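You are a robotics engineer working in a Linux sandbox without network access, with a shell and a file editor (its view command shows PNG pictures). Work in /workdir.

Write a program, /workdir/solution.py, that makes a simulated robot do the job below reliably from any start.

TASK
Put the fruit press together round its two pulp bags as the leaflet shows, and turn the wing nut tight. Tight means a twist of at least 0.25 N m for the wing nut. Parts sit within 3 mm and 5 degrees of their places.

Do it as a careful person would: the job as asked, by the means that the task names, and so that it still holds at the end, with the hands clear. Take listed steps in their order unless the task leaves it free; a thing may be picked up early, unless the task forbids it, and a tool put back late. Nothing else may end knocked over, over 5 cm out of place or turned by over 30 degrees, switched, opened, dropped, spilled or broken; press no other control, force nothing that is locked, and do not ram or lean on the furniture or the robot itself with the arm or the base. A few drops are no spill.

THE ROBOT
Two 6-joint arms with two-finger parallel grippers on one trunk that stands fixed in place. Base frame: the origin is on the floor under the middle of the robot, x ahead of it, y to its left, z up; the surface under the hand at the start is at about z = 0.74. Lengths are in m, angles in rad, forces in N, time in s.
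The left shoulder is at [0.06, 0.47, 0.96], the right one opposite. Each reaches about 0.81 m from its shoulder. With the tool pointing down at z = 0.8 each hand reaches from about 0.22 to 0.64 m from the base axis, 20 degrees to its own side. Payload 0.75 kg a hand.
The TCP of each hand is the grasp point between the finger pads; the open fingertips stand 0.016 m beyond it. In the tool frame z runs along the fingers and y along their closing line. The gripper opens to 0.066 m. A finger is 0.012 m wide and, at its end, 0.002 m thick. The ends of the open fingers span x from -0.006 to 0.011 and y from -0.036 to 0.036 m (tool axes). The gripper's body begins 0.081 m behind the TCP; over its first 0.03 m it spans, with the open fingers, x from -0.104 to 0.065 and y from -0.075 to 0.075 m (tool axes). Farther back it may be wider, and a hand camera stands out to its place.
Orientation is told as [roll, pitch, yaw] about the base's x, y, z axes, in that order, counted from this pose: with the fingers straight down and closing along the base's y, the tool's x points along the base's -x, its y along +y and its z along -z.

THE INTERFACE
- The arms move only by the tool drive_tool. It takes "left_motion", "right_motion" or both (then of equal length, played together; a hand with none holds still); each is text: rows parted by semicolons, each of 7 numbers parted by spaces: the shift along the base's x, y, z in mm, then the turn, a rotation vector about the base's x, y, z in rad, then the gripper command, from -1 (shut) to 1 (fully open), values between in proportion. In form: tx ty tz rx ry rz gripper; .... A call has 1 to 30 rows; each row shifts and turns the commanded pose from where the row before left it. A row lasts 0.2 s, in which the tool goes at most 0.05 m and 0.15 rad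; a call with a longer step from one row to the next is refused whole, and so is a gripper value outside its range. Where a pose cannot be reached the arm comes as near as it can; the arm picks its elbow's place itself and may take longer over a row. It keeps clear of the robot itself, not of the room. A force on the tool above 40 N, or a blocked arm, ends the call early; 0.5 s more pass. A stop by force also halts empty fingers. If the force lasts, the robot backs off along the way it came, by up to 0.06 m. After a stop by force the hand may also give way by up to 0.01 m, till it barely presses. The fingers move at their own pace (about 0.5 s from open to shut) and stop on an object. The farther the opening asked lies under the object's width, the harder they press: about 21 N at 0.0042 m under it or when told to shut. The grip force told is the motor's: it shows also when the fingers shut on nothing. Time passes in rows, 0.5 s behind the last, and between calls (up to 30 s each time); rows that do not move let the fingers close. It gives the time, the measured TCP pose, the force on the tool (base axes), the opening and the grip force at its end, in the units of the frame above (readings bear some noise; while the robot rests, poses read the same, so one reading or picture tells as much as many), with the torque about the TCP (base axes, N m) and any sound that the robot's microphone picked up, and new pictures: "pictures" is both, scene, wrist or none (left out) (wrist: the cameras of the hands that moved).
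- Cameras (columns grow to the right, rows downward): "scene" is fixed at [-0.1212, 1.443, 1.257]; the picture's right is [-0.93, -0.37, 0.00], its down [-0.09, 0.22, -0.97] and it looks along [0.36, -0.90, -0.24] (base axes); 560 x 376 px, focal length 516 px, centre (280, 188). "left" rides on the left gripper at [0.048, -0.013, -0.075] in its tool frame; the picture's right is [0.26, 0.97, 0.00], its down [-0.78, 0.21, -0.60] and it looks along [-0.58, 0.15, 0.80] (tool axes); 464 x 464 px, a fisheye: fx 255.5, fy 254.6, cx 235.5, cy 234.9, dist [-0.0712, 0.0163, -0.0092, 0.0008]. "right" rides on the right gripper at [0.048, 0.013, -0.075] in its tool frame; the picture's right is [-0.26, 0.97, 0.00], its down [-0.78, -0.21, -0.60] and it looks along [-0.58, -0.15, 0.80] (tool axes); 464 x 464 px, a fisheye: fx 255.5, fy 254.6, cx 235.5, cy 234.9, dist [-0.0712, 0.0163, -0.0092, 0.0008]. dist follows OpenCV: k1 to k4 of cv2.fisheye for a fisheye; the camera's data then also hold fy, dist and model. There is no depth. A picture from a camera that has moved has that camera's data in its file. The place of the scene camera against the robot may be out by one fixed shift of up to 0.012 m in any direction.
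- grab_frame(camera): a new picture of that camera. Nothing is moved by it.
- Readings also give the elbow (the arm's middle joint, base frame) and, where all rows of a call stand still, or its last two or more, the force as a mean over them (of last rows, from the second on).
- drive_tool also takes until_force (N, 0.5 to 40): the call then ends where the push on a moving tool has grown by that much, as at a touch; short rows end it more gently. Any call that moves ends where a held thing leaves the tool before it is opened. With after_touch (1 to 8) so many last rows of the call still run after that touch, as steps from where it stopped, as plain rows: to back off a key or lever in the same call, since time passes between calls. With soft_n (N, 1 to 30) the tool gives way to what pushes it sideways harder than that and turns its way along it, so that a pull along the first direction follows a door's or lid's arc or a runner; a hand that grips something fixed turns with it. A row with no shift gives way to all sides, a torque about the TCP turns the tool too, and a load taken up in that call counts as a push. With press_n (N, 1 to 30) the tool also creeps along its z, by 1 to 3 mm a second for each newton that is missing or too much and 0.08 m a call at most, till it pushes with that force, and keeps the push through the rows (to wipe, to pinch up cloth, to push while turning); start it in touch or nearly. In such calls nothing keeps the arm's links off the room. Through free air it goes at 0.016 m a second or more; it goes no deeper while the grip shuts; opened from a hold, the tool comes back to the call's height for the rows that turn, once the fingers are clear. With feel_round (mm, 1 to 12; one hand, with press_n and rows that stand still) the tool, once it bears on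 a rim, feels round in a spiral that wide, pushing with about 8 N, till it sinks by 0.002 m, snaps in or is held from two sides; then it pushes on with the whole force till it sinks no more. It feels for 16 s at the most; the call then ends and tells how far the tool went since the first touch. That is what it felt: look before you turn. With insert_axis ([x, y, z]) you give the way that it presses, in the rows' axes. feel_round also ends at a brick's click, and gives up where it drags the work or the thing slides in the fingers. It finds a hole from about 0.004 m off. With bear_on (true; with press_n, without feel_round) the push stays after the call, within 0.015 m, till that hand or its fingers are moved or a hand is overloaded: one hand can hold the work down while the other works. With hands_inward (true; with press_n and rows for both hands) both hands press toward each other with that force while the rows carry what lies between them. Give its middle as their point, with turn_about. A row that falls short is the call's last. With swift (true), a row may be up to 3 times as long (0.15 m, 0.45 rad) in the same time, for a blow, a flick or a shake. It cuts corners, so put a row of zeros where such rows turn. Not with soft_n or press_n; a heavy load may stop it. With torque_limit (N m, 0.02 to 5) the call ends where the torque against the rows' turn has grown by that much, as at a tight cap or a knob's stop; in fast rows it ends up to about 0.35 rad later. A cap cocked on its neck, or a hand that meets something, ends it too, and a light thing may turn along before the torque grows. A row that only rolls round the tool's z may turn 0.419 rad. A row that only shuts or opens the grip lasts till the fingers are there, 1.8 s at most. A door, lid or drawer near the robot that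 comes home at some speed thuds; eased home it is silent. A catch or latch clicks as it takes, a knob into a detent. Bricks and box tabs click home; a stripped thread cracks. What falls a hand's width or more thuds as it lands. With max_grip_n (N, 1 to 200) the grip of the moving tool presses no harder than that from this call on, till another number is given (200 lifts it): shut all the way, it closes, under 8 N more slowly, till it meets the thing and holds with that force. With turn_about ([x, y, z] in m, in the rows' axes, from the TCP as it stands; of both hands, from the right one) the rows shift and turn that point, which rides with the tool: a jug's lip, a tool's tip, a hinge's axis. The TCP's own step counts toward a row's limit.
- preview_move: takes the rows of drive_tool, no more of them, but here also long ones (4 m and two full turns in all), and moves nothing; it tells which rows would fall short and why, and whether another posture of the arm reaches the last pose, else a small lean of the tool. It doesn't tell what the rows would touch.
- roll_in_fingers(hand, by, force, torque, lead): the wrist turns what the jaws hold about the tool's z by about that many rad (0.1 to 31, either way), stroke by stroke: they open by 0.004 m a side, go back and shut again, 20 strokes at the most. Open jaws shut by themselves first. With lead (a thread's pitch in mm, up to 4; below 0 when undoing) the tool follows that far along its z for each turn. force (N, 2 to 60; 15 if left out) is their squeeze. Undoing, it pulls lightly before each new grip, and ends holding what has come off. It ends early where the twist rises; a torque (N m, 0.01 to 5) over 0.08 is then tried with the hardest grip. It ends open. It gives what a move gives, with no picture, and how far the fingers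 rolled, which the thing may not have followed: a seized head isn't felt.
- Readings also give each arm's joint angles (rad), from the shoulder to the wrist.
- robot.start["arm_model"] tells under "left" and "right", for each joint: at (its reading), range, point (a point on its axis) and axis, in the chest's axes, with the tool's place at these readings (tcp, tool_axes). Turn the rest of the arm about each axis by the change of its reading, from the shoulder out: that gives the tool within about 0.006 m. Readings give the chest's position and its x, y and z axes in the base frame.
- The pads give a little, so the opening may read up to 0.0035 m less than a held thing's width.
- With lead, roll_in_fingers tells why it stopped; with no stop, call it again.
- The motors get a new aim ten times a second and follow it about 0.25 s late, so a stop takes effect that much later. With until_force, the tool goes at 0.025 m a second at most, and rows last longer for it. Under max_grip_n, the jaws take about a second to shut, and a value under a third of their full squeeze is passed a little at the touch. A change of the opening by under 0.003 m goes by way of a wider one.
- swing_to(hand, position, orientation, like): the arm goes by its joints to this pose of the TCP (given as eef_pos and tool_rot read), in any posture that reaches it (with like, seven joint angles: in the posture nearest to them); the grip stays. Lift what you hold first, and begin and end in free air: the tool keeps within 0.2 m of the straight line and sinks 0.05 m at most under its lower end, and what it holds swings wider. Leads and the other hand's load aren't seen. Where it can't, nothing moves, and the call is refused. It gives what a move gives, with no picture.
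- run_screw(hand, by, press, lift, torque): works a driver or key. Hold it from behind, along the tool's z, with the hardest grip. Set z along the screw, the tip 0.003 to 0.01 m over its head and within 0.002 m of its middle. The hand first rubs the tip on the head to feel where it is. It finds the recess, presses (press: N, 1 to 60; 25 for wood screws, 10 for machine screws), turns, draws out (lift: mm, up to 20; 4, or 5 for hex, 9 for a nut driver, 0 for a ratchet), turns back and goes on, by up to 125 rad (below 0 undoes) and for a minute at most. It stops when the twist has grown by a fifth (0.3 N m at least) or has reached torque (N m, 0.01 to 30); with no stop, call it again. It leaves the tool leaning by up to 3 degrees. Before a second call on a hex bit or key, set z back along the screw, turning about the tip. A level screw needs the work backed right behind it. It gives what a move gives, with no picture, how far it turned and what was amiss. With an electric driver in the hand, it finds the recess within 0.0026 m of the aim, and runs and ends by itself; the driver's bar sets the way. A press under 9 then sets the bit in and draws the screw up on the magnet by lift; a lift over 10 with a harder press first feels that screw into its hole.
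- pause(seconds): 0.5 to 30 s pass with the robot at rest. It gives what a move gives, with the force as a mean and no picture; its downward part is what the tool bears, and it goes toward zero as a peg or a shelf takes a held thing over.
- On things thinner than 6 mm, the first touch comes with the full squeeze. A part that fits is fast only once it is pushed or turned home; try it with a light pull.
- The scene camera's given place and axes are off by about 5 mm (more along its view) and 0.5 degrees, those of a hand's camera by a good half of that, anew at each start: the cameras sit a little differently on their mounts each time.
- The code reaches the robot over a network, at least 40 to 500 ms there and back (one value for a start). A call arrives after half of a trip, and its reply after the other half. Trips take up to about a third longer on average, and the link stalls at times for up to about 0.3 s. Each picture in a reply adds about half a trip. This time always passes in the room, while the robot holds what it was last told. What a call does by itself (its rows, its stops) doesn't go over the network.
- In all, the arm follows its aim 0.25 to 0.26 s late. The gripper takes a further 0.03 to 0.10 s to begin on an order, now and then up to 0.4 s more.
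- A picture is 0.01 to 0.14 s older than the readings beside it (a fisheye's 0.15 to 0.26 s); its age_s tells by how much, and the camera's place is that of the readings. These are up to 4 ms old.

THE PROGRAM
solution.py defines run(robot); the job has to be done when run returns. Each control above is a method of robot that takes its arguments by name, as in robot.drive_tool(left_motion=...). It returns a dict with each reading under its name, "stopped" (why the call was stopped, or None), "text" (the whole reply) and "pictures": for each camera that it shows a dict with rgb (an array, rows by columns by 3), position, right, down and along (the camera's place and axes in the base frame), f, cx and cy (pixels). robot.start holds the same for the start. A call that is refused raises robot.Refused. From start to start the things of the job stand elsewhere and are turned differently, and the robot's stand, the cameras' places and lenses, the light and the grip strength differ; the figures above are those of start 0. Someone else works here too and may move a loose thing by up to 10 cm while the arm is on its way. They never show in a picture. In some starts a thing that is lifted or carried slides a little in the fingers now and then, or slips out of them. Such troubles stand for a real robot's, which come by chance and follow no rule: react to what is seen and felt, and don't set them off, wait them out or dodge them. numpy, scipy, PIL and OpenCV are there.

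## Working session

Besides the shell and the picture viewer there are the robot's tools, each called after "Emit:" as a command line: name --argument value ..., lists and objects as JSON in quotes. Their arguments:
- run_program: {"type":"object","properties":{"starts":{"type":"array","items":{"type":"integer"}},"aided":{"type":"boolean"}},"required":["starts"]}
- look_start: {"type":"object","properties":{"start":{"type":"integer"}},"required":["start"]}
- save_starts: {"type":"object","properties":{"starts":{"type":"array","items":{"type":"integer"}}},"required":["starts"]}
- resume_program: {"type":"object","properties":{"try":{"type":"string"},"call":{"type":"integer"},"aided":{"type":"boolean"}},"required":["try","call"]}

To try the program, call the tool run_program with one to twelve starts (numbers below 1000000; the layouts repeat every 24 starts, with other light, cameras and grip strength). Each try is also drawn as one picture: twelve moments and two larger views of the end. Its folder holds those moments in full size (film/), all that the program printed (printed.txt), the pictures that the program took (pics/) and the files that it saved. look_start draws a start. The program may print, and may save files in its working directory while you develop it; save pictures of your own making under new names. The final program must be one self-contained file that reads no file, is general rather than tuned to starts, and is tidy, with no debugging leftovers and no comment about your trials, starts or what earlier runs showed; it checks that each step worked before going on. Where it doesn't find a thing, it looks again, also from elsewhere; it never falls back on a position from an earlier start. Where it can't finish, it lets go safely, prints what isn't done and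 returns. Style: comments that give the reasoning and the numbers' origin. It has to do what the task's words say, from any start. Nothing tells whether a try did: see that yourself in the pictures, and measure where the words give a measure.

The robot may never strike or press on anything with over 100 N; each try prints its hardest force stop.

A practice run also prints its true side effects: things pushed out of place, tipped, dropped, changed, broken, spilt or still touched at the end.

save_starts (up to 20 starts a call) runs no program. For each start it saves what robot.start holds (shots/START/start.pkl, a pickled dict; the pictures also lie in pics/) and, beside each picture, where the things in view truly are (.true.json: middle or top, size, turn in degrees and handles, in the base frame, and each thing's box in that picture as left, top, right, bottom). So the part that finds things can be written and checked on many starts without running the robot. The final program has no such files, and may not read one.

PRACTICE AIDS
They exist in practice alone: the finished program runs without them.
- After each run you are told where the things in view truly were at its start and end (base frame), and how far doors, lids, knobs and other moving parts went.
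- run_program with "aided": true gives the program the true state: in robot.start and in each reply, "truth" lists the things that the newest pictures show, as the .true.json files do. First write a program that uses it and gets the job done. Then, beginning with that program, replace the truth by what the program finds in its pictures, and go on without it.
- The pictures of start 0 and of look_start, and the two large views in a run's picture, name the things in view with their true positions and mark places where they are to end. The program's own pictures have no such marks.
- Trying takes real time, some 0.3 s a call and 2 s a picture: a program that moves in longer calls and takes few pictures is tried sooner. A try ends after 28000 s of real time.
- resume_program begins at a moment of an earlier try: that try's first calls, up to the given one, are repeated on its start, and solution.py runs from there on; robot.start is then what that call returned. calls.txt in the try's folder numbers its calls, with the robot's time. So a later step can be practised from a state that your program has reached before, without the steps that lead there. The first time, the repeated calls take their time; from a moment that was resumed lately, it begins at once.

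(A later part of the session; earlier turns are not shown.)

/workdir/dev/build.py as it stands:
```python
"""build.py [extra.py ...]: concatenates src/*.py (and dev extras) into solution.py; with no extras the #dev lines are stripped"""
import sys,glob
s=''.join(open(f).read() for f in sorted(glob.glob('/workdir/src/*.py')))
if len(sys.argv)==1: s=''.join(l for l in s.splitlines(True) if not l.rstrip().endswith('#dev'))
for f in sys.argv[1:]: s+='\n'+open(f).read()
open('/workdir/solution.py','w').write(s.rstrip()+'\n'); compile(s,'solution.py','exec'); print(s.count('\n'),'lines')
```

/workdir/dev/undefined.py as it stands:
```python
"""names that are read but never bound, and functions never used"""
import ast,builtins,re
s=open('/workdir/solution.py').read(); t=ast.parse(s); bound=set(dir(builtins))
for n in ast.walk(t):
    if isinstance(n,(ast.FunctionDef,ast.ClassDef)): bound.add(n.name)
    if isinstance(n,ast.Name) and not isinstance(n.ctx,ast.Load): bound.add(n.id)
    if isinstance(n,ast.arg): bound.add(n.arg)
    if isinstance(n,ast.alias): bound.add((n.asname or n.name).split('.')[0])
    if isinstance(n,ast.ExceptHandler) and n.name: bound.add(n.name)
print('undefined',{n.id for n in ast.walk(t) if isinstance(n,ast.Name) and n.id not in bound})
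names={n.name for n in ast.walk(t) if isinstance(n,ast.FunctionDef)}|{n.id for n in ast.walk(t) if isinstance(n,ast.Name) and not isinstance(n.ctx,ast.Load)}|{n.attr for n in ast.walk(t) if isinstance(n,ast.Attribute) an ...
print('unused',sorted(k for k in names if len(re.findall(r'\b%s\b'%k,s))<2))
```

```bash
cd /workdir; cat src/50_room.py src/70_hands.py
```

```text
# ---------------------------------------------------------------- the room, and ways through it
TABLE, BOARD, LEAFLET_TOP = 0.74, 0.75, 0.96  # the heights of the table, the boards on it, the leaflet
CELL, MAP_CORNER, MAP_SIZE = 0.005, np.array([0.1, -0.9]), (170, 360)


class Thing:
    def __init__(self, shape, T, quality=0.0):
        self.shape, self.T = shape, T
        self.quality = quality  # how well the pictures bore that pose out
        self.seat = None  # its place in the press, once it is there
        self.lost = False
        self.reseats = 0  # how often it has been taken up again for sitting badly
        self.bumps = 0  # how often it has met the ground higher up than expected
        self.nudges = 0
        self.mishaps = np.zeros((2, len(shape.grips)))  # for each arm and grip

    @property
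    def middle(self):
        return apply(self.T, self.shape.middle)


class Room:
    """What is known to stand where, and what the arms can do among it."""

    def __init__(self, arms):
        self.arms, self.things = arms, []
        self.unknown_top = LEAFLET_TOP  # how high things that have not been found yet may stand
        self.height = self.lowest = np.full(MAP_SIZE, TABLE)  # the ground's height: at most, at least
        self.table, self.board = np.ones(MAP_SIZE, bool), np.zeros(MAP_SIZE, bool)
        self.fixtures = block((-0.2, -0.65, 0), (0.18, 0.65, 0.835))  # the robot's own bench
        for arm in arms:
            self.fixtures += tube(0, 0.09, 0, 1.0).at(pose(arm.shoulder * [1, 1, 0]))

    @staticmethod
    def cells():
        return MAP_CORNER + CELL * grid(*map(np.arange, MAP_SIZE))

    @staticmethod
    def lookup(chart, points):
        index = np.clip(np.rint((points[..., :2] - MAP_CORNER) / CELL).astype(int), 0, np.array(MAP_SIZE) - 1)
        return chart[index[..., 0], index[..., 1]]

    def mark_uneven(self, point):
        near = (norm(self.cells() - point[:2], axis=1) < 0.06).reshape(MAP_SIZE)
        self.height, self.lowest = np.maximum(self.height, near * BOARD), np.where(near, TABLE, self.lowest)

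    def distance(self, points, without=(), ground=True):
        """From each point to the nearest obstacle. The ground counts as 2 mm lower than it is,
        since it does no harm if the fingertips brush it."""
        flat = points.reshape(-1, 3)
        gaps = self.fixtures.distance(flat)
        if ground:
            gaps = np.minimum(gaps, flat[:, 2] - np.maximum(self.lookup(self.height, flat), self.unknown_top) + 0.002)
        for thing in self.things:
            if thing not in without:
                near = norm(flat - thing.middle, axis=1) < thing.shape.reach + 0.08
                if near.any():
                    gaps[near] = np.minimum(gaps[near], thing.shape.bulk.distance(apply(inv(thing.T), flat[near])))
        return gaps.reshape(points.shape[:-1])

    def clearance(self, arm, q, opening, without=(), load=None):
        """The room that is left round the arm, and its load, in each of the postures q."""
        balls, radii = arm_balls(arm, q, opening)
        if load:
            thing, held = load
            balls = np.concatenate([balls, apply(arm.fk(q) @ held, thing.shape.skin)], -2)
            radii, without = np.r_[radii, np.zeros(len(thing.shape.skin))], (*without, thing)
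        return (self.distance(balls, without) - radii).min(-1)

    def go(self, arm, q):
        """Takes the arm there through free air. One arm works at a time; the other waits aside."""
        for other in self.arms:
            if other is not arm and not other.parked:
                self.park(other)
        self.travel(arm, q)

    def park(self, arm):
        bearing = arm.sign * (-10 if arm.load else 60) * DEG  # a load stays over the table
        self.travel(arm, arm.ik(pose(arm.shoulder + (0.37 if arm.load else 0.3) * heading(bearing) + 0.14 * UP, leaning(bearing, 0))))
        arm.parked = True

    def travel(self, arm, goal):
        """The tool trails its command, so it stops at each corner, and takes short legs slowly."""
        if arm.aim_is_guess:
            arm.sync()
        way, arm.parked = self.route(arm, goal), False
        for number, q in enumerate(way, 1):
            pace = np.clip(3 * norm((q - arm.plan) * SWEEP), 0.3, 0.6 if arm.load else 0.9)
            arm.move([q], pace, rest=2 * (number == len(way)))

    def route(self, arm, goal):
        """Postures that lead to the goal, each straight in the joints. Ways round obstacles are sought
        among postures raised or shifted from the two ends, and a leg is checked only when wanted."""
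        ends, opening = np.array([arm.plan, goal]), max(arm.opening, arm.grip)
        tools = arm.fk(ends)
        room = np.minimum(self.clearance(arm, ends, opening, load=arm.load) - 0.001, 0.008)

        def roomy(q):  # more room is needed far from the ends, though not right above them
            off = arm.fk(q)[:, None, :3, 3] - tools[:, :3, 3]
            away = norm(off[..., :2], axis=-1) + np.maximum(0, off[..., 2] - 0.13) + np.maximum(0, -off[..., 2])
            return self.clearance(arm, q, opening, load=arm.load) >= np.minimum((room + 0.12 * away).min(1), 0.025)

        def free(a, b):
            q = np.linspace(a, b, 4 + int(norm((a - b) * SWEEP) / 0.01))
            return roomy(q[2::5]).all() and roomy(q).all()

        if free(*ends):
            return ends[1:]
        raised = np.array([[0, -up, up * fold, 0, up * (1 - fold) * level, 0] for up, fold, level in
                           grid((0.1, 0.25, 0.45, 0.7), (0, 0.5, 1), (0, 1))])
        aside = np.vstack([far * heading(np.arange(8) * np.pi / 4) + up * UP for far, up in ((0.05, 0.01), (0.06, 0.06))]
                          + [np.outer((0.03, 0.06, 0.09, 0.115, 0.16), UP)])
        nodes = np.vstack([*(ends[:, None] + raised), *arm.ik(shifted(tools[:, None], aside))])
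        nodes = nodes[arm.slack(nodes) > 0]
        nodes = np.vstack([ends, nodes[roomy(nodes)]]) if len(nodes) else ends
        length, checked = norm((nodes[:, None] - nodes) * SWEEP, axis=-1) + 0.05, set()
        length[0, 1] = length[1, 0] = 0  # which means no leg
        detour = np.zeros(len(nodes))
        for _ in range(600):
            before = dijkstra(length + (length > 0) * detour, indices=1, return_predecessors=True)[1]
            if before[0] < 0:
                break
            way = [0]
            while way[-1] != 1:
                way.append(before[way[-1]])
            for i, j in sorted({*zip(way, way[1:])} - checked, key=min):
                if not free(nodes[i], nodes[j]):
                    length[i, j] = length[j, i] = 0
                    detour[[i, j]] += 0.01 * (np.array([i, j]) > 1)  # a posture that often fails is tried later
                    break
                checked.add((i, j))
            else:
                return nodes[way[1:]]
        raise NoWay("no free way for the %s arm" % arm.side)

    def holds(self, arm, thing, T, rise, grips=None, release=False, tight=False, attitudes=None):
        """What it costs to hold the thing at T, coming down on it from rise above, with each of its
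        grips (columns) in each of its like attitudes (rows). Infinite where that cannot be done.
        A tight fit is one without the plan's margins: for a thing that is in the hand already, or,
        as a last resort, for one that has to be fetched from the very end of the joints' ranges."""
        frames, widths, openings, costs, _ = map(np.array, zip(*grips or thing.shape.grips))
        openings = widths + LET_GO if release else openings
        tools = T @ (thing.shape.alike if attitudes is None else attitudes)[:, None] @ frames
        q, above = arm.ik(tools), arm.ik(shifted(tools, rise * (UP if release else way_out(tools))))
        slack = np.minimum(arm.slack(q), arm.slack(above))
        least_slack, least_room = (0.03, 0.001) if not tight else (-0.02, -0.0025) if release else (-0.048, -0.0015)
        reached = (slack > least_slack) & (tools[..., 2, 2] < -0.27)
        room = np.full(slack.shape, -1.0)
        if reached.any():
            room[reached] = self.clearance(arm, q[reached], np.broadcast_to(openings, slack.shape)[reached], [thing])
        cost = costs + 3 * np.maximum(0, 0.3 - slack) + 150 * np.maximum(0, 0.005 - room)
        if not release:
            cost += 5 * ((slack < 0.03) | (room < 0.001))
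        return np.where(room > least_room, cost, np.inf)


LET_GO = 0.005  # how much wider than a part the fingers must open to be rid of it
SWEEP = np.array([0.6, 0.6, 0.45, 0.2, 0.3, 0.13])  # how far (m) each joint moves the hand, a radian


# ---------------------------------------------------------------- picking and placing
LIFT = 0.045  # takes the fingers clear of a part, or a part out of the rack
PUSH = 0.045  # how far a part that cannot be gripped is pushed at a time


class Place(NamedTuple):
    """Where a part is to go."""
    T: np.ndarray  # in the pan's axes if it is in the press, else in the room's
    in_press: bool = False
    catches: tuple = ()  # the heights over the place at which the part may catch on a rim
    drop: float = 0.0  # from how high it may be let slide home where the fingers have no room
    feel: bool = False  # whether the hand may feel for the way in; a tall part would tip in the fingers
    play: bool = False  # whether the part stays wherever it is set down, with nothing to guide it
    thread: float = 0.0  # how far it may be screwed down from there

    @property
    def top(self):
        return max((*self.catches, 0.004))

    @property
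    def lift(self):
        """How far above the place the part, or the fingers that have let it go, are free."""
        return max(LIFT, self.top + 0.015)

    def attitudes(self, shape):
        """The ways round in which a part may be put here; on a thread any will do."""
        return pose(R=rz(np.arange(24) * np.pi / 12)) if self.thread else shape.alike

    def takes(self, shape, goal, seen, roughly=False):
        """Whether a part that is seen so is home. The task allows 3 mm and 5 degrees, and pictures err by
        up to 1.5 mm and show parts 1 mm too low. A part that is guided is either home or far off."""
        off = gap(seen @ pose(shape.middle), goal @ pose(shape.middle))
        near = norm(off[:2]) < 0.0024 and abs(off[5]) < 4 * DEG if self.play and not roughly else norm(off[:2]) < 0.005
        return near and -0.006 - self.thread < off[2] < 0.003 and norm(off[3:5]) < 5 * DEG


class Hands:
    def __init__(self, room, eyes):
        self.room, self.eyes = room, eyes

    def pose_of(self, place):
        return self.eyes.pan.T @ place.T if place.in_press else place.T

    def place_costs(self, arm, thing, place):
        """As Room.holds, for each height of letting go; and these heights. If the thing is in the hand,
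        the only grip is the one that it has."""
        drops, held = np.linspace(0, place.drop, 1 + math.ceil(place.drop / 0.004)), bool(arm.load)
        grips = [Grip(inv(arm.load[1]), arm.opening + 0.002, 0, 0)] if held else None
        return np.array([self.room.holds(arm, thing, shifted(self.pose_of(place), drop * UP), place.lift - drop,
                                         grips, True, held, place.attitudes(thing.shape))
                         + 30 * drop for drop in drops]), drops

    def place_table(self, thing, place):
        """The cost of putting the thing there, for each arm (rows) and grip (columns)."""
        return np.array([self.place_costs(arm, thing, place)[0].min((0, 1)) for arm in self.room.arms])

    def lift_for(self, thing):
        """How far the thing has to rise to be free."""
        if not self.eyes.over_pan(thing):
            return LIFT
        seat = SEATS[thing.shape][0]
        return max(LIFT, apply(self.pose_of(seat), thing.shape.middle)[2] + seat.lift - thing.middle[2])

    def pick_table(self, thing, place=None):
        """The same for taking it from where it is, or from the place."""
        T, lift = (self.pose_of(place), place.lift) if place else (thing.T, self.lift_for(thing))
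        costs = [self.room.holds(arm, thing, T, lift, tight=not place).min(0) for arm in self.room.arms]
        return np.array(costs) + 0.3 * thing.mishaps

    def pick(self, arm, thing, index):
        """Takes the thing with its grip of that index."""
        shape, room = thing.shape, self.room
        grip, lift = shape.grips[index], self.lift_for(thing)
        costs = room.holds(arm, thing, thing.T, lift, [grip], tight=True)[:, 0]
        q = arm.ik(thing.T @ shape.alike @ grip.T)
        attitude = shape.alike[np.argmin(costs + 0.1 * np.nan_to_num(norm(q[:, 3:] - [0, 1.3, 0], axis=1)))]
        thing.T = thing.T @ attitude
        room.go(arm, arm.ik(shifted(thing.T @ grip.T, lift * way_out(thing.T @ grip.T))))
        if arm.grip < FULL_OPENING:
            arm.set_grip(FULL_OPENING)
        # One view cannot tell the distance well, so the part's height is taken as known.
        views, doubt = unexplained(room, [self.eyes.look(arm)], [thing]), spread(0.003, 0.003, 0.0004, 0.01, 0.01, 0.05)
        fit = refined(room, shape, thing.T, doubt, views, [thing], 7)
        note("pick", shape.name, arm.side, index, fit.quality, fit.score, fit.count, gap(fit.T, thing.T) * 1e3)  #dev
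        shot("pick", views[0], [(shape, fit.T)])  #dev
        if fit.score < 0.5 or fit.quality < 0.1:
            raise Lost(thing)
        thing.T, tool = fit.T, fit.T @ grip.T
        arm.set_grip(grip.opening)
        up = way_out(tool)
        arm.approach(shifted(tool, 0.024 * up), PAD)
        for stop in (0.008, 0):
            if not arm.sink(lambda: -arm.miss(tool, PAD)[:3] @ up, stop, up):
                raise Lost(thing, "was in the way of the fingers")
            note("down", arm.miss(shifted(tool, stop * up), PAD) * 1e3)  #dev
        arm.set_grip(0)
        note("shut", arm.opening, grip.width, arm.miss(tool, PAD) * 1e3)  #dev
        if not abs(arm.opening - grip.width + 0.001) < (0.014 if grip.scoops else 0.005):
            raise Lost(thing, "was missed by the fingers")
        held = inv(arm.tool) @ thing.T
        held[1, 3] = inv(grip.T)[1, 3]  # the fingers have centred it
        arm.load, arm.load_width, thing.seat = (thing, held), arm.opening, None
        arm.slide(lift * UP, rest=2)
        if grip.scoops:  # the bag has turned between the fingers; their opening tells how far
            slants = np.radians(np.arange(31))
            slant = np.interp(arm.opening, (0.038 + 0.012 * np.sin(slants)) / np.cos(slants), slants)
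            arm.load = thing, inv(scoop(grip.scoops, slant, arm.opening))
            note("scooped", arm.opening, slant)  #dev
        self.eyes.in_hand(self.eyes.look(arm))

    def hover(self, arm, place):
        """Holds the load just above its place, as the hand's camera sees both. Returns the load's
        goal, its attitude there, and from how high it has to be let go."""
        thing, shape, eyes = arm.load[0], arm.load[0].shape, self.eyes
        attitudes = place.attitudes(shape)
        for _ in range(3):
            held = arm.load[1]
            costs, drops = self.place_costs(arm, thing, place)
            if not np.isfinite(costs.min()):
                raise NoWay("no room to put the %s down" % shape.name)
            way = norm(arm.ik(self.pose_of(place) @ attitudes @ inv(held)) - arm.q, axis=1)
            drop, attitude, _ = np.unravel_index((costs + 0.02 * np.nan_to_num(way)[:, None]).argmin(), costs.shape)
            drop, attitude = drops[drop], attitudes[attitude]
            goal = self.pose_of(place) @ attitude
            note("put", shape.name, arm.side, place.in_press, costs.min(), drop)  #dev
            self.room.go(arm, arm.ik(shifted(goal, (max(place.top, drop) + 0.016) * UP) @ inv(held)))
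            view = eyes.look(arm)
            if place.in_press:
                pan = eyes.sight_pan(view)
                if pan is None:
                    raise Lost(eyes.pan)
                goal = pan @ place.T @ attitude
            eyes.in_hand(view)
            if norm(gap(arm.load[1], held)[3:]) < 0.06:
                break
        return goal, attitude, drop

    def lower(self, arm, place, goal, drop):
        """Lowers the load in short steps, so that it is not forced if it catches on a rim; then the
        hand feels for the way in. Tells whether the load came down to the drop. With no drop it is
        aimed 2 mm too low, as pictures tell least well how far down it hangs; but one with play is kept
        2 mm too high, because bearing down bends the arm and pushes it aside."""
        tool = goal @ inv(arm.load[1])
        point = apply(inv(tool), self.pose_of(place)[:3, 3])
        stops = [catch - depth for catch in place.catches for depth in (0.006, 0.013)]
        stops = [stop for stop in (*stops, *np.arange(drop + 0.005, place.top - 0.02, 0.025)) if stop > drop + 0.003]

        def height():
            return -arm.miss(tool, point)[2]

        arm.approach(shifted(tool, max(place.top + 0.005, drop) * UP), point, 0.001)
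        for stop in sorted(stops, reverse=True) + [drop or (0.002 if place.play else -0.002)]:
            if height() > stop + 0.003 and not arm.sink(height, stop):
                caught = height()
                note("caught", stop, arm.miss(tool, point) * 1e3, arm.reply[arm.side + "_force"])  #dev
                if not place.feel:  # past the rim it finds its own way
                    return caught < max(drop + 0.004, min(place.catches or (0.027,)) - 0.011)
                if caught < max(place.drop + 0.002, min(0.004, place.top / 2)):
                    return True
                arm.relax()
                arm.approach(shifted(tool, (caught + 0.004) * UP), point, 0.001)
                arm.feel()
                note("felt", arm.miss(tool, point) * 1e3)  #dev
                if height() > max(caught - 0.003, drop + 0.004):
                    return False
            note("down", stop, arm.miss(shifted(tool, stop * UP), point) * 1e3, arm.reply[arm.side + "_force"])  #dev
            if not place.feel and place.in_press and norm(arm.miss(tool, point)[:2]) > 0.007:
                return False  # it stands on the rim, and tips in the fingers
        return height() < max(drop, 0.001) + 0.004

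    def went_in(self, arm, place, goal):
        """A stave that stands on its socket's rim may creep up in the fingers, and would fall if let go."""
        if place.feel or place.play or not place.in_press:
            return True
        middle = pose(arm.load[0].shape.middle)
        off = gap(self.eyes.load_seen(self.eyes.look(arm), np.arange(-0.02, 0.006, 0.005)) @ middle, goal @ middle)
        note("went", off * 1e3)  #dev
        return off[2] < place.top - 0.008 and norm(off[3:5]) < 7 * DEG

    def true_up(self, arm, goal):
        """Trims a load with play once more. As it is let go it rocks back toward the hand by 0.7 mm."""
        tool, point = goal @ inv(arm.load[1]), apply(arm.load[1], arm.load[0].shape.middle)
        tool = shifted(tool, 0.0007 * unit(tool[:3, :3] @ (point - PAD) * [1, 1, 0]))
        note("aside", arm.miss(tool, point) * 1e3)  #dev
        arm.settle(shifted(tool, max(0.002, -arm.miss(tool, point)[2]) * UP), point, 0.0008)

    def let_go(self, arm, lift):
        """Opens as far as there is room, and draws the fingers off upward."""
        thing, _ = arm.load
        openings = np.minimum(arm.opening + 0.002 + np.array([LET_GO, 0.008, 0.012]), FULL_OPENING)
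        room = self.room.clearance(arm, np.array([arm.q] * 3), openings, [thing])
        arm.load = None
        arm.set_grip(openings[np.argmax(np.minimum(room, 0.002) + 0.1 * openings)])
        arm.slide(lift * UP)

    def put(self, arm, place):
        """Lowers the load onto its place and lets go."""
        thing, _ = arm.load
        for attempt in range(9):
            goal, attitude, drop = self.hover(arm, place)
            # If two tries miss alike, the pictures are biased; the next ones go round the aim.
            aside = (attempt > 1) * (0.003 if place.feel else 0.001) * heading(2.4 * attempt)
            if self.lower(arm, place, shifted(goal, aside), drop) and self.went_in(arm, place, goal):
                break
            # The touch may have shifted it in the fingers. That is best seen up where nothing hides it.
            arm.relax()
            rise = max(place.lift, place.in_press * (STAVE_TOP + 0.005 - place.T[2, 3]))
            arm.slide((goal[2, 3] + rise - (arm.tool @ arm.load[1])[2, 3]) * UP, rest=2)
            self.eyes.in_hand(self.eyes.look(arm), np.arange(-0.015, 0.011, 0.005))
            self.eyes.calibration.pan_may_have_moved(0.002, 0.02)
        else:
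            raise Trouble("the %s does not go into its place" % thing.shape.name)
        # Pictures tell the load's height to 3 mm, and a board is 10 mm thick; on its edge a bag would topple.
        if not place.in_press and (arm.tool @ arm.load[1] - goal)[2, 3] > drop + 0.006 and thing.bumps < 2:
            thing.bumps += 1
            self.room.mark_uneven(apply(goal, thing.shape.middle))
            raise Trouble("the ground under the %s is not level" % thing.shape.name)
        if place.play:
            self.true_up(arm, goal)
        else:
            arm.relax()
        thing.T = goal
        self.let_go(arm, max(LIFT, place.lift - drop))
        if place.in_press:
            thing.seat, thing.in_pan = place, place.T @ attitude
            self.eyes.calibration.pan_may_have_moved(0.001, 0.005)
            self.check(arm, [other for other in self.room.things if other.seat and other.shape is thing.shape])

    def check(self, arm, things):
        """A thing that sits badly is put in anew; twice at most, and only if it can be gripped."""
        for thing, seen in self.eyes.inspect(arm, things).items():
            thing.T, thing.in_pan, thing.reseats = seen, inv(self.eyes.pan.T) @ seen, thing.reseats + 1
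            note("OFF", thing.shape.name)  #dev
            if thing.reseats <= 2:
                with contextlib.suppress(NoWay):
                    return self.carry(thing, thing.seat)

    def back_off(self, arm):
        """After a setback: eases the hand, and takes it up out of whatever it was doing."""
        if arm.parked or arm.tool[2, 3] > TABLE + SPINDLE_TOP + 0.06 and not arm.aim_is_guess:
            return
        if self.eyes.calibration:
            self.eyes.calibration.pan_may_have_moved(0.003, 0.03)
        arm.relax()
        if not arm.load:
            arm.set_grip(max(arm.grip, arm.opening + 0.012))
        arm.slide(LIFT * UP)

    def carry(self, thing, place):
        costs = self.pick_table(thing) + self.place_table(thing, place)
        if not np.isfinite(costs.min()):
            raise NoWay("no hand can take the %s there" % thing.shape.name)
        arm, index = np.unravel_index(costs.argmin(), costs.shape)
        thing.mishaps[arm, index] += 1  # unless all goes well
        self.pick(self.room.arms[arm], thing, index)
        self.put(self.room.arms[arm], place)
        thing.mishaps[arm, index] -= 1

    def free_spots(self, thing, count):
        """Random places on level ground where the thing stands well clear of the others."""
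        room, shape = self.room, thing.shape
        points = np.c_[RANDOM.uniform((0.2, -0.55), (0.6, 0.55), (4000, 2)), np.zeros(4000)]
        points[::2, 1] *= 0.3  # half of them where both hands reach
        points[:, 2] = room.lookup(room.height, points)
        radius = norm((shape.skin - shape.middle)[:, :2], axis=1).max()
        rim = points[:, None] + (radius + 0.015) * heading(np.arange(12) * np.pi / 6)
        level = (room.lookup(room.table, rim) & (room.lookup(room.height, rim) == points[:, 2:])
                 & (room.lookup(room.lowest, rim) == points[:, 2:])).all(1)
        points = points[level & (room.distance(points + 0.01 * UP, [thing], ground=False) > radius + 0.025)][:count]
        R = rz(RANDOM.uniform(0, 2 * np.pi, len(points)))
        return [Place(T, drop=0.004) for T in pose(points - R @ (shape.middle * [1, 1, 0]), R)]

    def best_stop(self, thing, stops, onward):
        """The best of the stops on the thing's way to a place whose costs are onward, and its cost."""
        first, best = self.pick_table(thing), (None, np.inf)
        for stop in stops:
            there = self.pick_table(thing, stop)
            cost = (first + there).min() + (there + onward).min()
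            if cost < best[1]:
                best = stop, cost
        return best

    def bring(self, thing, place, stops=None):
        """Takes the thing to the place, by way of a stop where it changes hands or grips if need be.
        Tells whether there is such a way."""
        onward = self.place_table(thing, place)
        direct = (self.pick_table(thing) + onward).min()
        if direct > 1.5:
            stop, cost = self.best_stop(thing, self.free_spots(thing, 120) if stops is None else stops, onward)
            if min(cost, direct) > 3:
                stop, cost = min((stop, cost), self.best_stop(thing, self.free_spots(thing, 400), onward), key=lambda best: best[1])
            note("relay", thing.shape.name, direct, cost)  #dev
            if np.isinf(min(cost, direct)):
                return False
            if cost + 1 < direct:
                self.carry(thing, stop)
        self.carry(thing, place)
        return True

    def bring_nearer(self, thing):
        """Sets the thing down where it can be gripped in more ways, and tells whether there is such a spot."""
        first = self.pick_table(thing)
        best = 1.3 * np.exp(-first).sum(), None
        for stop in self.free_spots(thing, 200):
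            there = self.pick_table(thing, stop)
            if np.isfinite((first + there).min()):
                best = max(best, (np.exp(-there).sum(), stop), key=lambda choice: choice[0])
        if best[1]:
            self.carry(thing, best[1])
        return bool(best[1])

    def pushes(self, thing):
        """Ways to push a thing along the ground: the fingertips' path, which ends PUSH beyond the
        first touch, and roughly where the thing will then lie. A push beside its middle also turns it."""
        room, shape = self.room, thing.shape
        skin = apply(thing.T, shape.skin) - thing.middle
        ground = room.lookup(room.height, thing.middle)
        room_before = min(0, room.distance(thing.middle + skin, [thing], ground=False).min())
        for bearing, lever in grid(np.arange(16) * np.pi / 8, (-0.7, 0, 0.7)):
            ahead, across = heading(bearing), heading(bearing + np.pi / 2)
            through = (thing.middle + lever * np.abs(skin @ across).max() * across) * [1, 1, 0] + (ground + 0.003) * UP
            path = through + np.outer(np.arange(-shape.reach - 0.04, PUSH + 0.02, 0.005), ahead)
            step = np.r_[PUSH * (0.9 - 0.6 * abs(lever)) * ahead, -lever * 0.7 * PUSH / shape.reach * UP]
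            after = nudged(thing.T @ pose(shape.middle), step) @ pose(-shape.middle)
            points = apply(after, shape.skin)
            if (room.distance(points, [thing], ground=False).min() > room_before - 0.002
                    and room.lookup(room.table, points + 0.03 * ahead).all()
                    and (room.lookup(room.height, points) > points[:, 2] + 0.006).mean() < 0.05):
                yield path, after

    def nudge(self, thing):
        """Pushes a thing that has fallen where no hand can grip it toward a better pose, with shut
        fingers. Tells whether there is a way to do so."""
        room, start, choices = self.room, thing.T, []
        for path, after in self.pushes(thing) if thing.nudges < 6 else ():
            thing.T = after
            worth = np.exp(-self.pick_table(thing)).sum() + 1e-6 * RANDOM.uniform()
            thing.T = start
            for arm, (lean, roll) in itertools.product(room.arms, grid(np.radians([0, 20, 40]), np.radians([0, 90]))):
                R = leaning(math.atan2(*(thing.middle - arm.shoulder)[1::-1]), lean, roll)
                tools = pose(path - R @ TIP, R)
                q = arm.ik(tools)
                reached = arm.slack(q) > 0.03
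                gaps = np.where(reached, room.clearance(arm, np.nan_to_num(q), 0), 1)
                touch = np.argmax(gaps < 0)
                first, last = touch - 3, min(touch + round(PUSH / 0.005), len(q) - 1)
                if first < 0 or not reached[first:last + 1].all() or gaps[first] < 0.004:
                    continue
                above = arm.ik(shifted(tools[[first, last]], 0.06 * UP))
                if (arm.slack(above).min() > 0.03 and room.clearance(arm, above[:1], 0).min() > 0.005
                        and room.clearance(arm, np.vstack([q[first:last + 1], above]), 0, [thing]).min() > 0.001):
                    choices.append((worth, arm, above[0], tools[first], path[last] - path[first], after))
                    break
        if not choices:
            return False
        worth, arm, above, tool, push, after = max(choices, key=lambda choice: choice[0])
        note("nudge", thing.shape.name, len(choices), worth, tool[:3, 3], push, gap(after, start) * 1e3)  #dev
        arm.set_grip(0)
        room.go(arm, above)
        thing.nudges, thing.lost = thing.nudges + 1, True
        arm.approach(shifted(tool, 0.02 * UP), TIP, 0.002)
        for stop in (0.008, 0):
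            if not arm.sink(lambda: -arm.miss(tool, TIP)[2], stop):
                raise Lost(thing, "was in the way of the fingers")
        arm.slide(push, 0.2)
        arm.relax()
        thing.T = after
        arm.slide(-0.01 * unit(push))
        arm.slide(0.06 * UP)
        return True
```

```bash
cd /workdir; cat src/80_job.py; cat dev/t26.py dev/x6.py dev/x3.py dev/rec.py
```

```text
# ---------------------------------------------------------------- the job
def seat(height, catches, drop=0.0, turn=0.0, radius=0.0, play=False):
    """A place in the press; all heights are over the table."""
    return Place(pose(radius * heading(turn) + height * UP, rz(turn)), True, tuple(c - height for c in catches), drop,
                 SPINDLE_TOP in catches, play)


SCREEN_TOP = 0.048
BAG_TOP, STAVE_TOP = SCREEN_TOP + 0.08, 0.155
HUB_TOP = BAG_TOP + 0.05
SEATS = {SCREEN: [seat(SCREEN_TOP - 0.003, [SPINDLE_TOP, SOCKET_TOP], 0.032)],
         BAG: [seat(SCREEN_TOP, [SCREEN_TOP + 0.019], 0.028, turn, 0.0018, play=True) for turn in (0, np.pi)],
         STAVE: [seat(STAVE_TOP - 0.11, [SOCKET_TOP], 0, k * np.pi / 4, SOCKET_RADIUS) for k in range(8)],
         HOOP: [seat(STAVE_TOP - 0.018, [STAVE_TOP], play=True)],
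         PLATE: [seat(BAG_TOP, [SPINDLE_TOP, STAVE_TOP + 0.003])],
         WASHER: [seat(HUB_TOP, [SPINDLE_TOP], 0.004)],
         NUT: [seat(SPINDLE_TOP - 0.005, [SPINDLE_TOP])._replace(thread=0.015)]}  # it sinks 5 mm before it bites


# The robot refuses to aim a low hand nearer to its bench than this, and in pulling the pan the hand
# trails its aim by the stretch (20 N at 0.5 N a mm).
NEAREST_PULL, STRETCH = 0.204, 0.04


# The task asks for 0.25 N m; the motor's friction blurs the reading. Once the nut bears, its twist
# grows by about 1 N m a radian. A stroke ends where, rolled back by half a turn, the next can begin.
TIGHT, NUT_STIFFNESS, STROKE_END = 0.42, 1.0, 1.9
PATIENCE = 4000  # s; the job takes about 1500 s


class Job:
    def __init__(self, robot):
        self.room = Room([Arm(robot, "left"), Arm(robot, "right")])
        self.eyes = Eyes(robot, self.room)
        self.hands = Hands(self.room, self.eyes)
        self.pan_is_near = self.tight = False
        self.pulls = self.setbacks_in_a_row = 0
        for arm in self.room.arms:
            find_mount(arm, robot.start["pictures"][arm.side])

    def loose(self, shape):
        return [thing for thing in self.room.things if thing.shape is shape and not thing.seat]

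    def free_seats(self, shape):
        return [seat for seat in SEATS[shape] if all(thing.seat is not seat for thing in self.room.things)]

    def pan_target(self):
        """Where the pan had best stand, and the things in its way there. For the nut one hand must
        reach it straight from above; the nearer it is to the staves' hand, the fewer change hands."""
        room, pan = self.room, self.eyes.pan
        shifts = np.c_[grid(np.arange(-0.26, 0.011, 0.005), np.arange(-0.1, 0.101, 0.005)), np.zeros(55 * 41)]
        way = pan.T[:3, 3] + shifts[:, None] * np.linspace(0.25, 1, 7)[:, None]
        # The pan swings round by some degrees as it is pulled, so its feet need room.
        margin = CELL * ndimage.distance_transform_edt(room.table & (room.height == TABLE))
        feet = room.lookup(margin, way[:, :, None] + FEET @ pan.T[:3, :3].T).min(2)
        left, right = (norm((way[:, -1] - arm.shoulder)[:, :2], axis=1) for arm in room.arms)
        cost = (20 * np.maximum(0, np.minimum(left, right) - 0.51) + 2 * np.maximum(0, left - 0.5)
                + 100 * np.maximum(0, NEAREST_PULL + STRETCH + PAN_RADIUS - way[:, -1, 0])
                + 0.5 * np.maximum(0, right - 0.55) + 0.3 * norm(shifts, axis=1)
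                + 40 * np.maximum(0, 0.035 - feet[:, -1]) + 40 * np.maximum(0, 0.025 - feet.min(1)))
        spout = way + 0.12 * pan.T[:3, 0]
        blocked = {}
        for thing in room.things:
            if thing is not pan and not thing.seat:
                skin = apply(thing.T, thing.shape.skin)[::3, :2]
                body, tip = (norm(at[..., None, :2] - skin, axis=-1).min((1, 2)) for at in (way, spout))
                blocked[thing] = (body < PAN_RADIUS + 0.025) | (tip < 0.04)
                cost = cost + blocked[thing] * (1.0 if thing.shape is STAVE else 0.06)
        cost[norm(shifts, axis=1).argmin()] -= 0.1 + 0.3 * self.pulls  # a small gain is not worth another pull
        best = cost.argmin()
        note("target", shifts[best], cost[best], left[best], right[best], feet[best].min())  #dev
        return shifts[best], [thing for thing in blocked if blocked[thing][best]]

    def clear_away(self, thing, shift):
        """Sets a thing down out of the pan's way, where it can be taken on to its seat."""
        room, hands, pan = self.room, self.hands, self.eyes.pan
        ghosts = [Thing(PAN, shifted(pan.T, share * shift)) for share in (0.5, 1)]
        room.things += ghosts
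        stops = hands.free_spots(thing, 120)
        room.things = room.things[:-2]
        place = SEATS[thing.shape][0]
        pan.T, T = ghosts[1].T, pan.T
        onward = np.minimum(hands.place_table(thing, place), 3)
        pan.T = T
        stop, _ = hands.best_stop(thing, stops, onward)
        if stop is None:
            raise NoWay("no place to put the %s aside" % thing.shape.name)
        hands.carry(thing, stop)

    def drag_pan(self, shift):
        """Pulls the pan by its rim, which is gripped as nearly ahead of its middle as can be,
        with the fingertips just above the spout."""
        room, pan = self.room, self.eyes.pan
        ahead, choices = math.atan2(shift[1], shift[0]), []
        aside, lean, flip = grid(np.radians(np.arange(-60, 61, 5)), np.radians([-15, 0, 10, 20]), [-1, 1]).T
        R = leaning(ahead + aside + np.pi, lean, flip * np.pi / 2)
        tools = pose(pan.T[:3, 3] + 0.103 * heading(ahead + aside) + 0.0575 * UP - R @ PAD, R)
        for arm in room.arms:
            q = arm.ik(np.stack([shifted(tools, step) for step in (0 * UP, LIFT * UP, shift + 0.04 * unit(shift),
                                                                   shift + LIFT * UP)]))
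            slack = arm.slack(q).min(0)
            for i in np.flatnonzero(slack > 0.05):
                if room.clearance(arm, q[[0, 1, 3], i], 0.024, [pan]).min() > 0.005:
                    choices.append((2 * abs(aside[i]) + abs(lean[i]) + 3 * max(0, 0.25 - slack[i]), arm, tools[i]))
        if not choices:
            raise NoWay("no hand can reach the pan's rim")
        cost, arm, tool = min(choices, key=lambda choice: choice[0])
        note("drag", arm.side, cost)  #dev
        room.go(arm, arm.ik(shifted(tool, LIFT * UP)))
        held, seen = inv(pan.T) @ tool, self.eyes.sight_pan(self.eyes.look(arm))
        if seen is None:
            raise Lost(pan)
        tool = seen @ held
        arm.set_grip(0.024)
        arm.approach(shifted(tool, 0.02 * UP), PAD, 0.002)
        arm.slide(arm.miss(tool, PAD)[2] * UP, 0.3)
        arm.set_grip(0)
        note("rim", arm.opening, arm.miss(tool, PAD) * 1e3)  #dev
        with contextlib.suppress(Trouble):  # if the rim slips away, the pan is looked for and pulled anew
            # Further short pulls make up for the stretch; they end well before the stop at 40 N.
            for longest in (norm(shift), *[0.015] * 5):
                short = arm.miss(shifted(tool, shift), PAD)[:3] * [1, 1, 0]
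                note("pull", arm.opening, arm.miss(shifted(tool, shift), PAD) * 1e3, arm.reply[arm.side + "_force"])  #dev
                share = min(1, longest / norm(short), (arm.fk(arm.aim)[0, 3] - NEAREST_PULL) / max(-short[0], 0.001))
                if share * short @ unit(shift) < 0.005 or norm(arm.reply[arm.side + "_force"]) > 31:
                    break
                arm.slide(share * short, 0.2)
        note("pulled", arm.opening, arm.miss(shifted(tool, shift), PAD) * 1e3, arm.reply[arm.side + "_force"])  #dev
        arm.relax()
        pan.T = shifted(pan.T, (arm.tool - tool)[:3, 3] * [1, 1, 0])
        self.pulls, pan.lost = self.pulls + 1, True
        arm.set_grip(0.024)
        arm.slide(0.05 * UP)

    def pull_pan_near(self):
        shift, things = self.pan_target()
        if norm(shift) < 0.012:
            self.pan_is_near = True
        elif things:
            self.clear_away(things[0], shift)
        else:
            self.drag_pan(shift)

    def fit_next(self, shape):
        """Puts in one part of this kind. Parts are matched with seats so that the grips suit both,
        and the seat that would be hardest to fill last comes first."""
        room, hands = self.room, self.hands
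        things, seats = self.loose(shape), self.free_seats(shape)
        picks = np.array([hands.pick_table(thing) for thing in things])
        costs = np.array([(picks + hands.place_table(things[0], seat)).min((1, 2)) for seat in seats])
        costs = np.minimum(costs, 5 + np.minimum(picks.min((1, 2)), 5))
        partners = linear_sum_assignment(costs)[1]
        late = []
        for seat, partner in zip(seats, partners):
            others = [Thing(shape, hands.pose_of(other)) for other in seats if other is not seat]
            room.things += others
            late.append((picks[partner] + hands.place_table(things[0], seat)).min())
            room.things = room.things[:len(room.things) - len(others)]
        order = np.lexsort((costs[np.arange(len(seats)), partners], np.minimum(late, 9)))[::-1]
        note("next", shape.name, costs[np.arange(len(seats)), partners], np.array(late), order[0])  #dev
        for first in order:
            stops = [seat for seat in seats if seat is not seats[first]] if shape is STAVE else None
            if hands.bring(things[partners[first]], seats[first], stops):
                return
        stuck = [thing for thing, costs in zip(things, picks) if costs.min() > 4]
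        if not (any(map(hands.bring_nearer, things)) or any(map(hands.nudge, stuck))):
            raise NoWay("no hand can take the %s to its place" % shape.name)

    def deliver(self, arm, to_seat):
        """Gets rid of a load that a setback has left in the hand: to its seat, or else to the table."""
        hands, thing = self.hands, arm.load[0]
        seats = self.free_seats(thing.shape) if to_seat and self.pan_is_near and thing.shape is self.next_shape() else []
        for places in (seats, hands.free_spots(thing, 120), hands.free_spots(thing, 400)):
            costs = [hands.place_costs(arm, thing, place)[0].min() for place in places]
            if np.isfinite(costs).any():
                return hands.put(arm, places[np.argmin(costs)])
        raise NoWay("no room to put the %s down" % thing.shape.name)

    def turn_nut(self):
        """One stroke: a hand takes the nut's hub from above and rolls till it is tight, or half a turn."""
        room, eyes, grip = self.room, self.eyes, NUT.grips[0]
        nut = next(thing for thing in room.things if thing.shape is NUT)
        above = shifted(nut.T @ NUT.alike @ grip.T, LIFT * UP)
        arm = min(room.arms, key=lambda arm: norm(nut.middle - arm.shoulder))
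        q = arm.ik(above)
        if np.isnan(q).any():
            raise NoWay("no hand reaches the wing nut from above")
        attitude = np.argmin(np.abs(q[:, 5] - (STROKE_END - np.pi)))
        room.go(arm, q[attitude])
        view = eyes.look(arm)
        pan = eyes.sight_pan(view)
        if pan is None:
            raise Lost(eyes.pan)
        expected, doubt = pan @ nut.in_pan @ NUT.alike[attitude], spread(0.0007, 0.0007, 0.002, 0.01, 0.01, 0.1)
        fit = refined(room, NUT, expected, doubt, [view], [nut], 7)
        if fit.score < 0.7:  # it may not have followed the last stroke; the hub alone scores 0.55
            fit = max((refined(room, NUT, expected @ pose(R=rz(turn)), doubt, [view], [nut], 7)
                       for turn in np.arange(-1.5, 1.6, 0.2)), key=lambda fit: fit.score)
        seen = inv(pan) @ fit.T
        note("nut", fit.quality, fit.score, fit.count, seen[:3, 3] * 1e3, wrap(yaw_of(seen) - yaw_of(nut.in_pan), np.pi))  #dev
        shot("nut", view, [(NUT, fit.T)])  #dev
        if fit.score < 0.45:
            raise Lost(nut)
        nut.in_pan = pose(seen[2, 3] * UP, rz(yaw_of(seen)))
        eyes.follow_pan()
        if abs(wrap(yaw_of(fit.T) - yaw_of(expected))) > 0.25:
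            return  # the hand first has to go round above the wings
        # The hub is taken 3 mm higher than for carrying, so that the fingertips stay off the washer.
        tool = pose(apply(pan, (seen[2, 3] + 0.003) * UP), rz(yaw_of(fit.T))) @ grip.T
        arm.set_grip(grip.opening + 0.006)
        arm.approach(shifted(tool, 0.024 * UP) @ pose(R=rz(-0.06)), PAD)
        friction = arm.roll(0.06)
        if not all(arm.sink(lambda: -arm.miss(tool, PAD)[2], stop) for stop in (0.008, 0)):
            raise Trouble("the fingers do not go over the wing nut")
        arm.set_grip(0)
        if not -0.006 < arm.opening - grip.width < 0.005:
            raise Trouble("the fingers have missed the wing nut's hub")
        start, twist = arm.q[5], 0.0
        twists = []  #dev
        while twist < TIGHT and arm.plan[5] < STROKE_END - 0.01:
            step = np.clip((TIGHT - twist) / NUT_STIFFNESS, 0.07, 0.36)
            twist = arm.roll(min(step, STROKE_END - arm.plan[5])) - friction
            twists.append(twist)  #dev
        note("stroke", friction, arm.opening, np.array(twists))  #dev
        self.tight = twist >= TIGHT
        nut.in_pan = nut.in_pan @ pose(R=rz(start - arm.q[5]))
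        eyes.follow_pan()
        arm.relax()
        arm.set_grip(grip.opening + 0.006)
        arm.slide(LIFT * UP)

    def next_shape(self):
        return next((shape for shape in SEATS if self.free_seats(shape)), None)

    def refind(self, thing):
        """Looks for a lost thing, which may turn out to be in its place after all."""
        self.eyes.refind(thing)
        for seat, attitude in itertools.product(self.free_seats(thing.shape), thing.shape.alike):
            goal = self.hands.pose_of(seat) @ attitude
            if not thing.lost and seat.takes(thing.shape, goal, thing.T, roughly=thing.shape is BAG):
                thing.seat, thing.in_pan = seat, inv(self.eyes.pan.T) @ thing.T

    def step(self):
        """Does the next thing that is due, by what is known now."""
        room, eyes = self.room, self.eyes
        loaded, lost = [arm for arm in room.arms if arm.load], [thing for thing in room.things if thing.lost]
        if eyes.pan is None or room.unknown_top:
            for arm in room.arms:
                room.park(arm)
            eyes.start_over()
        elif eyes.pan.lost:
            eyes.refind_pan()
        elif loaded:
            self.deliver(loaded[0], self.setbacks_in_a_row < 2)
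        elif lost:
            self.refind(lost[0])
        elif not self.pan_is_near:
            self.pull_pan_near()
        elif self.next_shape():
            self.fit_next(self.next_shape())
        else:
            self.turn_nut()

    def undone(self):
        missing = ["%s (%d)" % (shape.name, len(self.free_seats(shape))) for shape in SEATS if self.free_seats(shape)]
        return "; ".join(["not in place: " + ", ".join(missing)] * bool(missing) + ["the wing nut is not tight"])

    def run(self):
        arms = self.room.arms
        while not self.tight and self.setbacks_in_a_row < 7 and max(arm.reply["t"] for arm in arms) < PATIENCE:
            try:
                checkpoint(self, getattr(self.next_shape(), "name", "stroke"))  #dev
                self.step()
                self.setbacks_in_a_row = 0
            except Trouble as trouble:
                note("TROUBLE", trouble)  #dev
                print("Setback: %s." % trouble)
                self.setbacks_in_a_row += 1
                for arm in arms:
                    with contextlib.suppress(Trouble):
                        self.hands.back_off(arm)
        checkpoint(self, "end")  #dev
        for arm in arms:
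            with contextlib.suppress(Trouble):
                if arm.load:
                    self.deliver(arm, False)
            with contextlib.suppress(Trouble):
                self.room.park(arm)
        print("The press is together and its wing nut is tight." if self.tight else "Not done: %s." % self.undone())


def run(robot):
    Job(robot).run()
exec(open('/workdir/dev/t23.py').read().split("if __name__")[0])
class Stop(Exception): pass
def dry(job,shape):
    H=job.hands; room=job.room
    def carry(t,p): print('carry',t.middle,p.in_press,p.T[:3,3]); raise Stop
    def go(a,q): print('go',a.side,len(room.route(a,q))); raise Stop
    H.carry=carry; room.go=go
    for a in room.arms: a.set_grip=lambda *x,a=a:(setattr(a,'grip',0),setattr(a,'opening',0))
    t=time.time()
    try: job.fit_next(shape)
    except Stop: pass
    except NoWay as e: print(e)
    print('took',time.time()-t)
dry(restore('/workdir/runs/031_start1030/state_225.pkl'),BAG)
job=restore('/workdir/runs/030_start1020/state_200.pkl'); j,views=first_views('030_start1020'); chart_ground(job.room,views); job.free_seats=lambda s:SEATS[s][:1]; [setattr(b,'seat',1) for b in job.loose(BAG) if tilt_of(b.T)<.5]; dry(job,BAG)
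dry(restore('/workdir/runs/028_start287/state_626.pkl'),NUT)
job=restore('/workdir/runs/027_start267/state_541.pkl'); st=[t for t in job.room.things if t.lost][0]; st.lost=False
st.T=pose((.5148,.1632,.7444),rz(115*DEG)@ry(np.pi/2))@pose(-STAVE.middle); print(job.hands.pick_table(st).min()); job.loose=lambda s:[st]; job.free_seats=lambda s,f=job.free_seats:f(s)[:1]; dry(job,STAVE)
def run(robot):
    job=dev_job(robot); h=job.hands; room=job.room
    try:
        job.step(); checkpoint(job,'stock')
        for k in range(3):
            bags=[b for b in job.loose(BAG) if abs(b.T[2,2])<.7]
            note('bags',[(b.middle,tilt_of(b.T),b.T[:3,0],h.pick_table(b).min(1),h.pick_table(b).argmin(1)) for b in job.loose(BAG)])
            if not bags: break
            try:
                if bags[0].lost: job.refind(bags[0]); continue
                stops=h.free_spots(bags[0],400); stop,cost=h.best_stop(bags[0],stops,np.zeros_like(h.pick_table(bags[0]))); note('stop',cost)
                h.carry(bags[0],stop)
            except Trouble as t:
                note('TROUBLE',t)
                for arm in room.arms: h.back_off(arm)
    except Exception as e:
        note(traceback.format_exc()); print('FAILED',Rec.me.n,repr(e))
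def run(robot):
    job=dev_job(robot)
    try: job.run()
    except Exception as e:
        note(traceback.format_exc()); print('FAILED',Rec.me.n,repr(e))
import resource, pickle, time, traceback, os, sys, glob
BORN=time.time()
class Rec:
    me=None; truth=None
    def __init__(s,robot):
        s.r=robot; s.start=robot.start; s.Refused=robot.Refused; s.f=open('log.pkl','wb'); s.n=0; s.t=0; pickle.dump(('start',{},robot.start),s.f); Rec.me=s; s.o=open('notes.txt','w')
    def __getattr__(s,name):
        def call(**kw):
            if time.time()-BORN>4500 or s.n>2600: raise SystemError('dev cap')
            r=getattr(s.r,name)(**kw); s.n+=1; s.t=r.get('t',s.t); s.truth=r.get('truth') or s.truth; pickle.dump((name,kw,r),s.f); s.f.flush(); return r
        return call
def fmt(x):
    if isinstance(x,(float,np.floating)): return '%.3g'%x if abs(x)<1 else '%.1f'%x
    if isinstance(x,np.ndarray): return '['+' '.join('%.1f'%v if np.abs(x).max()>1 else '%.3f'%v for v in x.ravel())+']'
    if isinstance(x,(list,tuple)): return '('+' '.join(map(fmt,x))+')'
    return str(x)
def note(*a):
    s=Rec.me
    if s: print(s.n,' '.join(map(fmt,a)),file=s.o,flush=True)
    else: print(*map(fmt,a))
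CENTRES={PAN:(.0155,0,.1),BAG:(.0275,0,.04),STAVE:(0,0,.055),HOOP:(0,0,.0205),SCREEN:(0,0,.011),PLATE:(0,0,.025),WASHER:(0,0,.003),NUT:(0,0,.018)}
def shot(tag,view,items):
    s=Rec.me
    for sh,T in items:
        c=apply(T,CENTRES[sh]); tt=[t for t in getattr(s,'truth',None) or [] if t['name'] in(sh.name,'press '+sh.name)] if isinstance(s,Rec) else []
        if tt:
            t=min(tt,key=lambda t:norm(t['centre']-c)); period=2*np.pi/len([a for a in sh.alike if a[2,2]>0])
            note('   true',tag,(t['centre']-c)*1e3,'yaw',round(wrap((t['yaw']+{PAN:-90,BAG:90,STAVE:90,HOOP:-90}.get(sh,0))*DEG-yaw_of(T),period)/DEG),'tilt',t['tilt'],round(tilt_of(T)/DEG,1))
    if isinstance(s,Rec):
        with open('shots.pkl','ab') as f: pickle.dump((s.n,tag,view.arm.side,view.camera,view.arm.mount,view.opening,[(sh.name,T) for sh,T in items]),f)
def log_press(eyes,views):
    s=Rec.me
    if isinstance(s,Rec):
        with open('press.pkl','ab') as f: pickle.dump((s.n,[(v.call,v.arm.side,inv(v.pan),v.arm.mount,v.opening,v.arm.table_tint) for v in views],[(t.shape.name,t.in_pan,t.seat.T) for t in eyes.room.things if t.seat]),f)
    note('check',len(views))
def named():
    N={k:v for k,v in globals().items() if isinstance(v,Shape)}
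    for sh,L in SEATS.items():
        for i,p in enumerate(L): N['seat %s %d'%(sh.name,i)]=p
    for c in(Arm,Room,Thing,Eyes,Hands,Job,Calibration,Solids,Place,View): N[c.__name__]=c
    N['robot']=Rec.me; return N
def checkpoint(job,what=''):
    ids={id(v):k for k,v in named().items() if v is not None}
    def flat(o):
        if id(o) in ids: return ('@',ids[id(o)])
        if type(o).__name__ in('Arm','Room','Thing','Eyes','Hands','Job','Calibration','Solids'):
            if id(o) not in seen: seen[id(o)]=None; seen[id(o)]=(type(o).__name__,{k:flat(v) for k,v in o.__dict__.items() if k not in('views',)})
            return ('#',id(o))
        if type(o) in(list,tuple): return (type(o).__name__,[flat(v) for v in o])
        if type(o) is dict: return ('dict',[(flat(k),flat(v)) for k,v in o.items() if k!='pictures'])
        return ('=',o)
    seen={}; top=flat(job); pickle.dump((top,seen),open('state_%d.pkl'%Rec.me.n,'wb')); note('checkpoint',what,'t',Rec.me.t,'cpu',time.process_time(),'MB',resource.getrusage(0).ru_maxrss//1000)
DEFAULTS=dict(Thing=dict(lost=False,reseats=0,bumps=0,nudges=0),Arm=dict(load_width=0),Job=dict(tight=False,strokes=0,pulls=0,pan_is_near=False,setbacks_in_a_row=0))
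def restore(path):
    top,seen=pickle.load(open(path,'rb')); N=named(); objs={i:object.__new__(N[c]) for i,(c,d) in seen.items()}
    def un(x):
        k,v=x
        return N[v] if k=='@' else objs[v] if k=='#' else v if k=='=' else {un(a):un(b) for a,b in v} if k=='dict' else {'list':list,'tuple':tuple}[k](map(un,v))
    for i,(c,d) in seen.items(): objs[i].__dict__.update(DEFAULTS.get(c,{}),**{k:un(v) for k,v in d.items()})
    for o in objs.values():
        if type(o) is Thing and getattr(o,'mishaps',np.zeros((0,0))).shape[1]!=len(o.shape.grips): o.mishaps=np.zeros((2,len(o.shape.grips)))
    return un(top)
def dev_job(robot):
    """a fresh job, or the saved one whose readings match a resumed start"""
    robot=Rec(robot)
    if robot.start.get('t',0)<1: return Job(robot)
    for f in sorted(glob.glob('/workdir/runs/*_%s/state_*.pkl'%os.getcwd().split('_')[-1]),key=os.path.getmtime)[::-1]:
        seen=pickle.load(open(f,'rb'))[1]
        rs=[dict((k[1],v[1]) for k,v in d['reply'][1]) for c,d in seen.values() if c=='Arm']; r=max(rs,key=lambda r:r['t'])
        same=all(np.abs(np.array([v[1] for v in r[k]])-robot.start[k]).max()<.002 for k in('left_eef_pos','right_eef_pos'))
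        if -1<robot.start['t']-r['t']<40 and same:
            robot.n=int(f.split('_')[-1][:-4]); note('resumed',f); job=restore(f); return job
    raise RuntimeError('no state for t=%s in %s'%(robot.start['t'],os.getcwd()))
```

```bash
cd /workdir; python dev/build.py dev/rec.py dev/x3.py; python dev/undefined.py; ls runs | tail -25; cat dev/n.sh
```

```text
2438 lines
undefined set()
unused ['__add__', '__getattr__']
028_start287
028_start290
028_start291
028_start301
029_start15
030_start1014
030_start1015
030_start1016
030_start1017
030_start1018
030_start1019
030_start1020
030_start1021
030_start1022
030_start1023
031_start1024
031_start1025
031_start1026
031_start1027
031_start1028
031_start1029
031_start1030
031_start1031
031_start1032
031_start1033
#!/bin/bash
# n.sh run from to [pattern of lines to leave out]
awk -v a=${2:-0} -v b=${3:-99999} '$1+0>=a && $1+0<=b && $2!="miss" && $2!="pan"' runs/$1/notes.txt | grep -v '^ ' | grep -Ev "${4:-zzz}" | cut -c1-150
```

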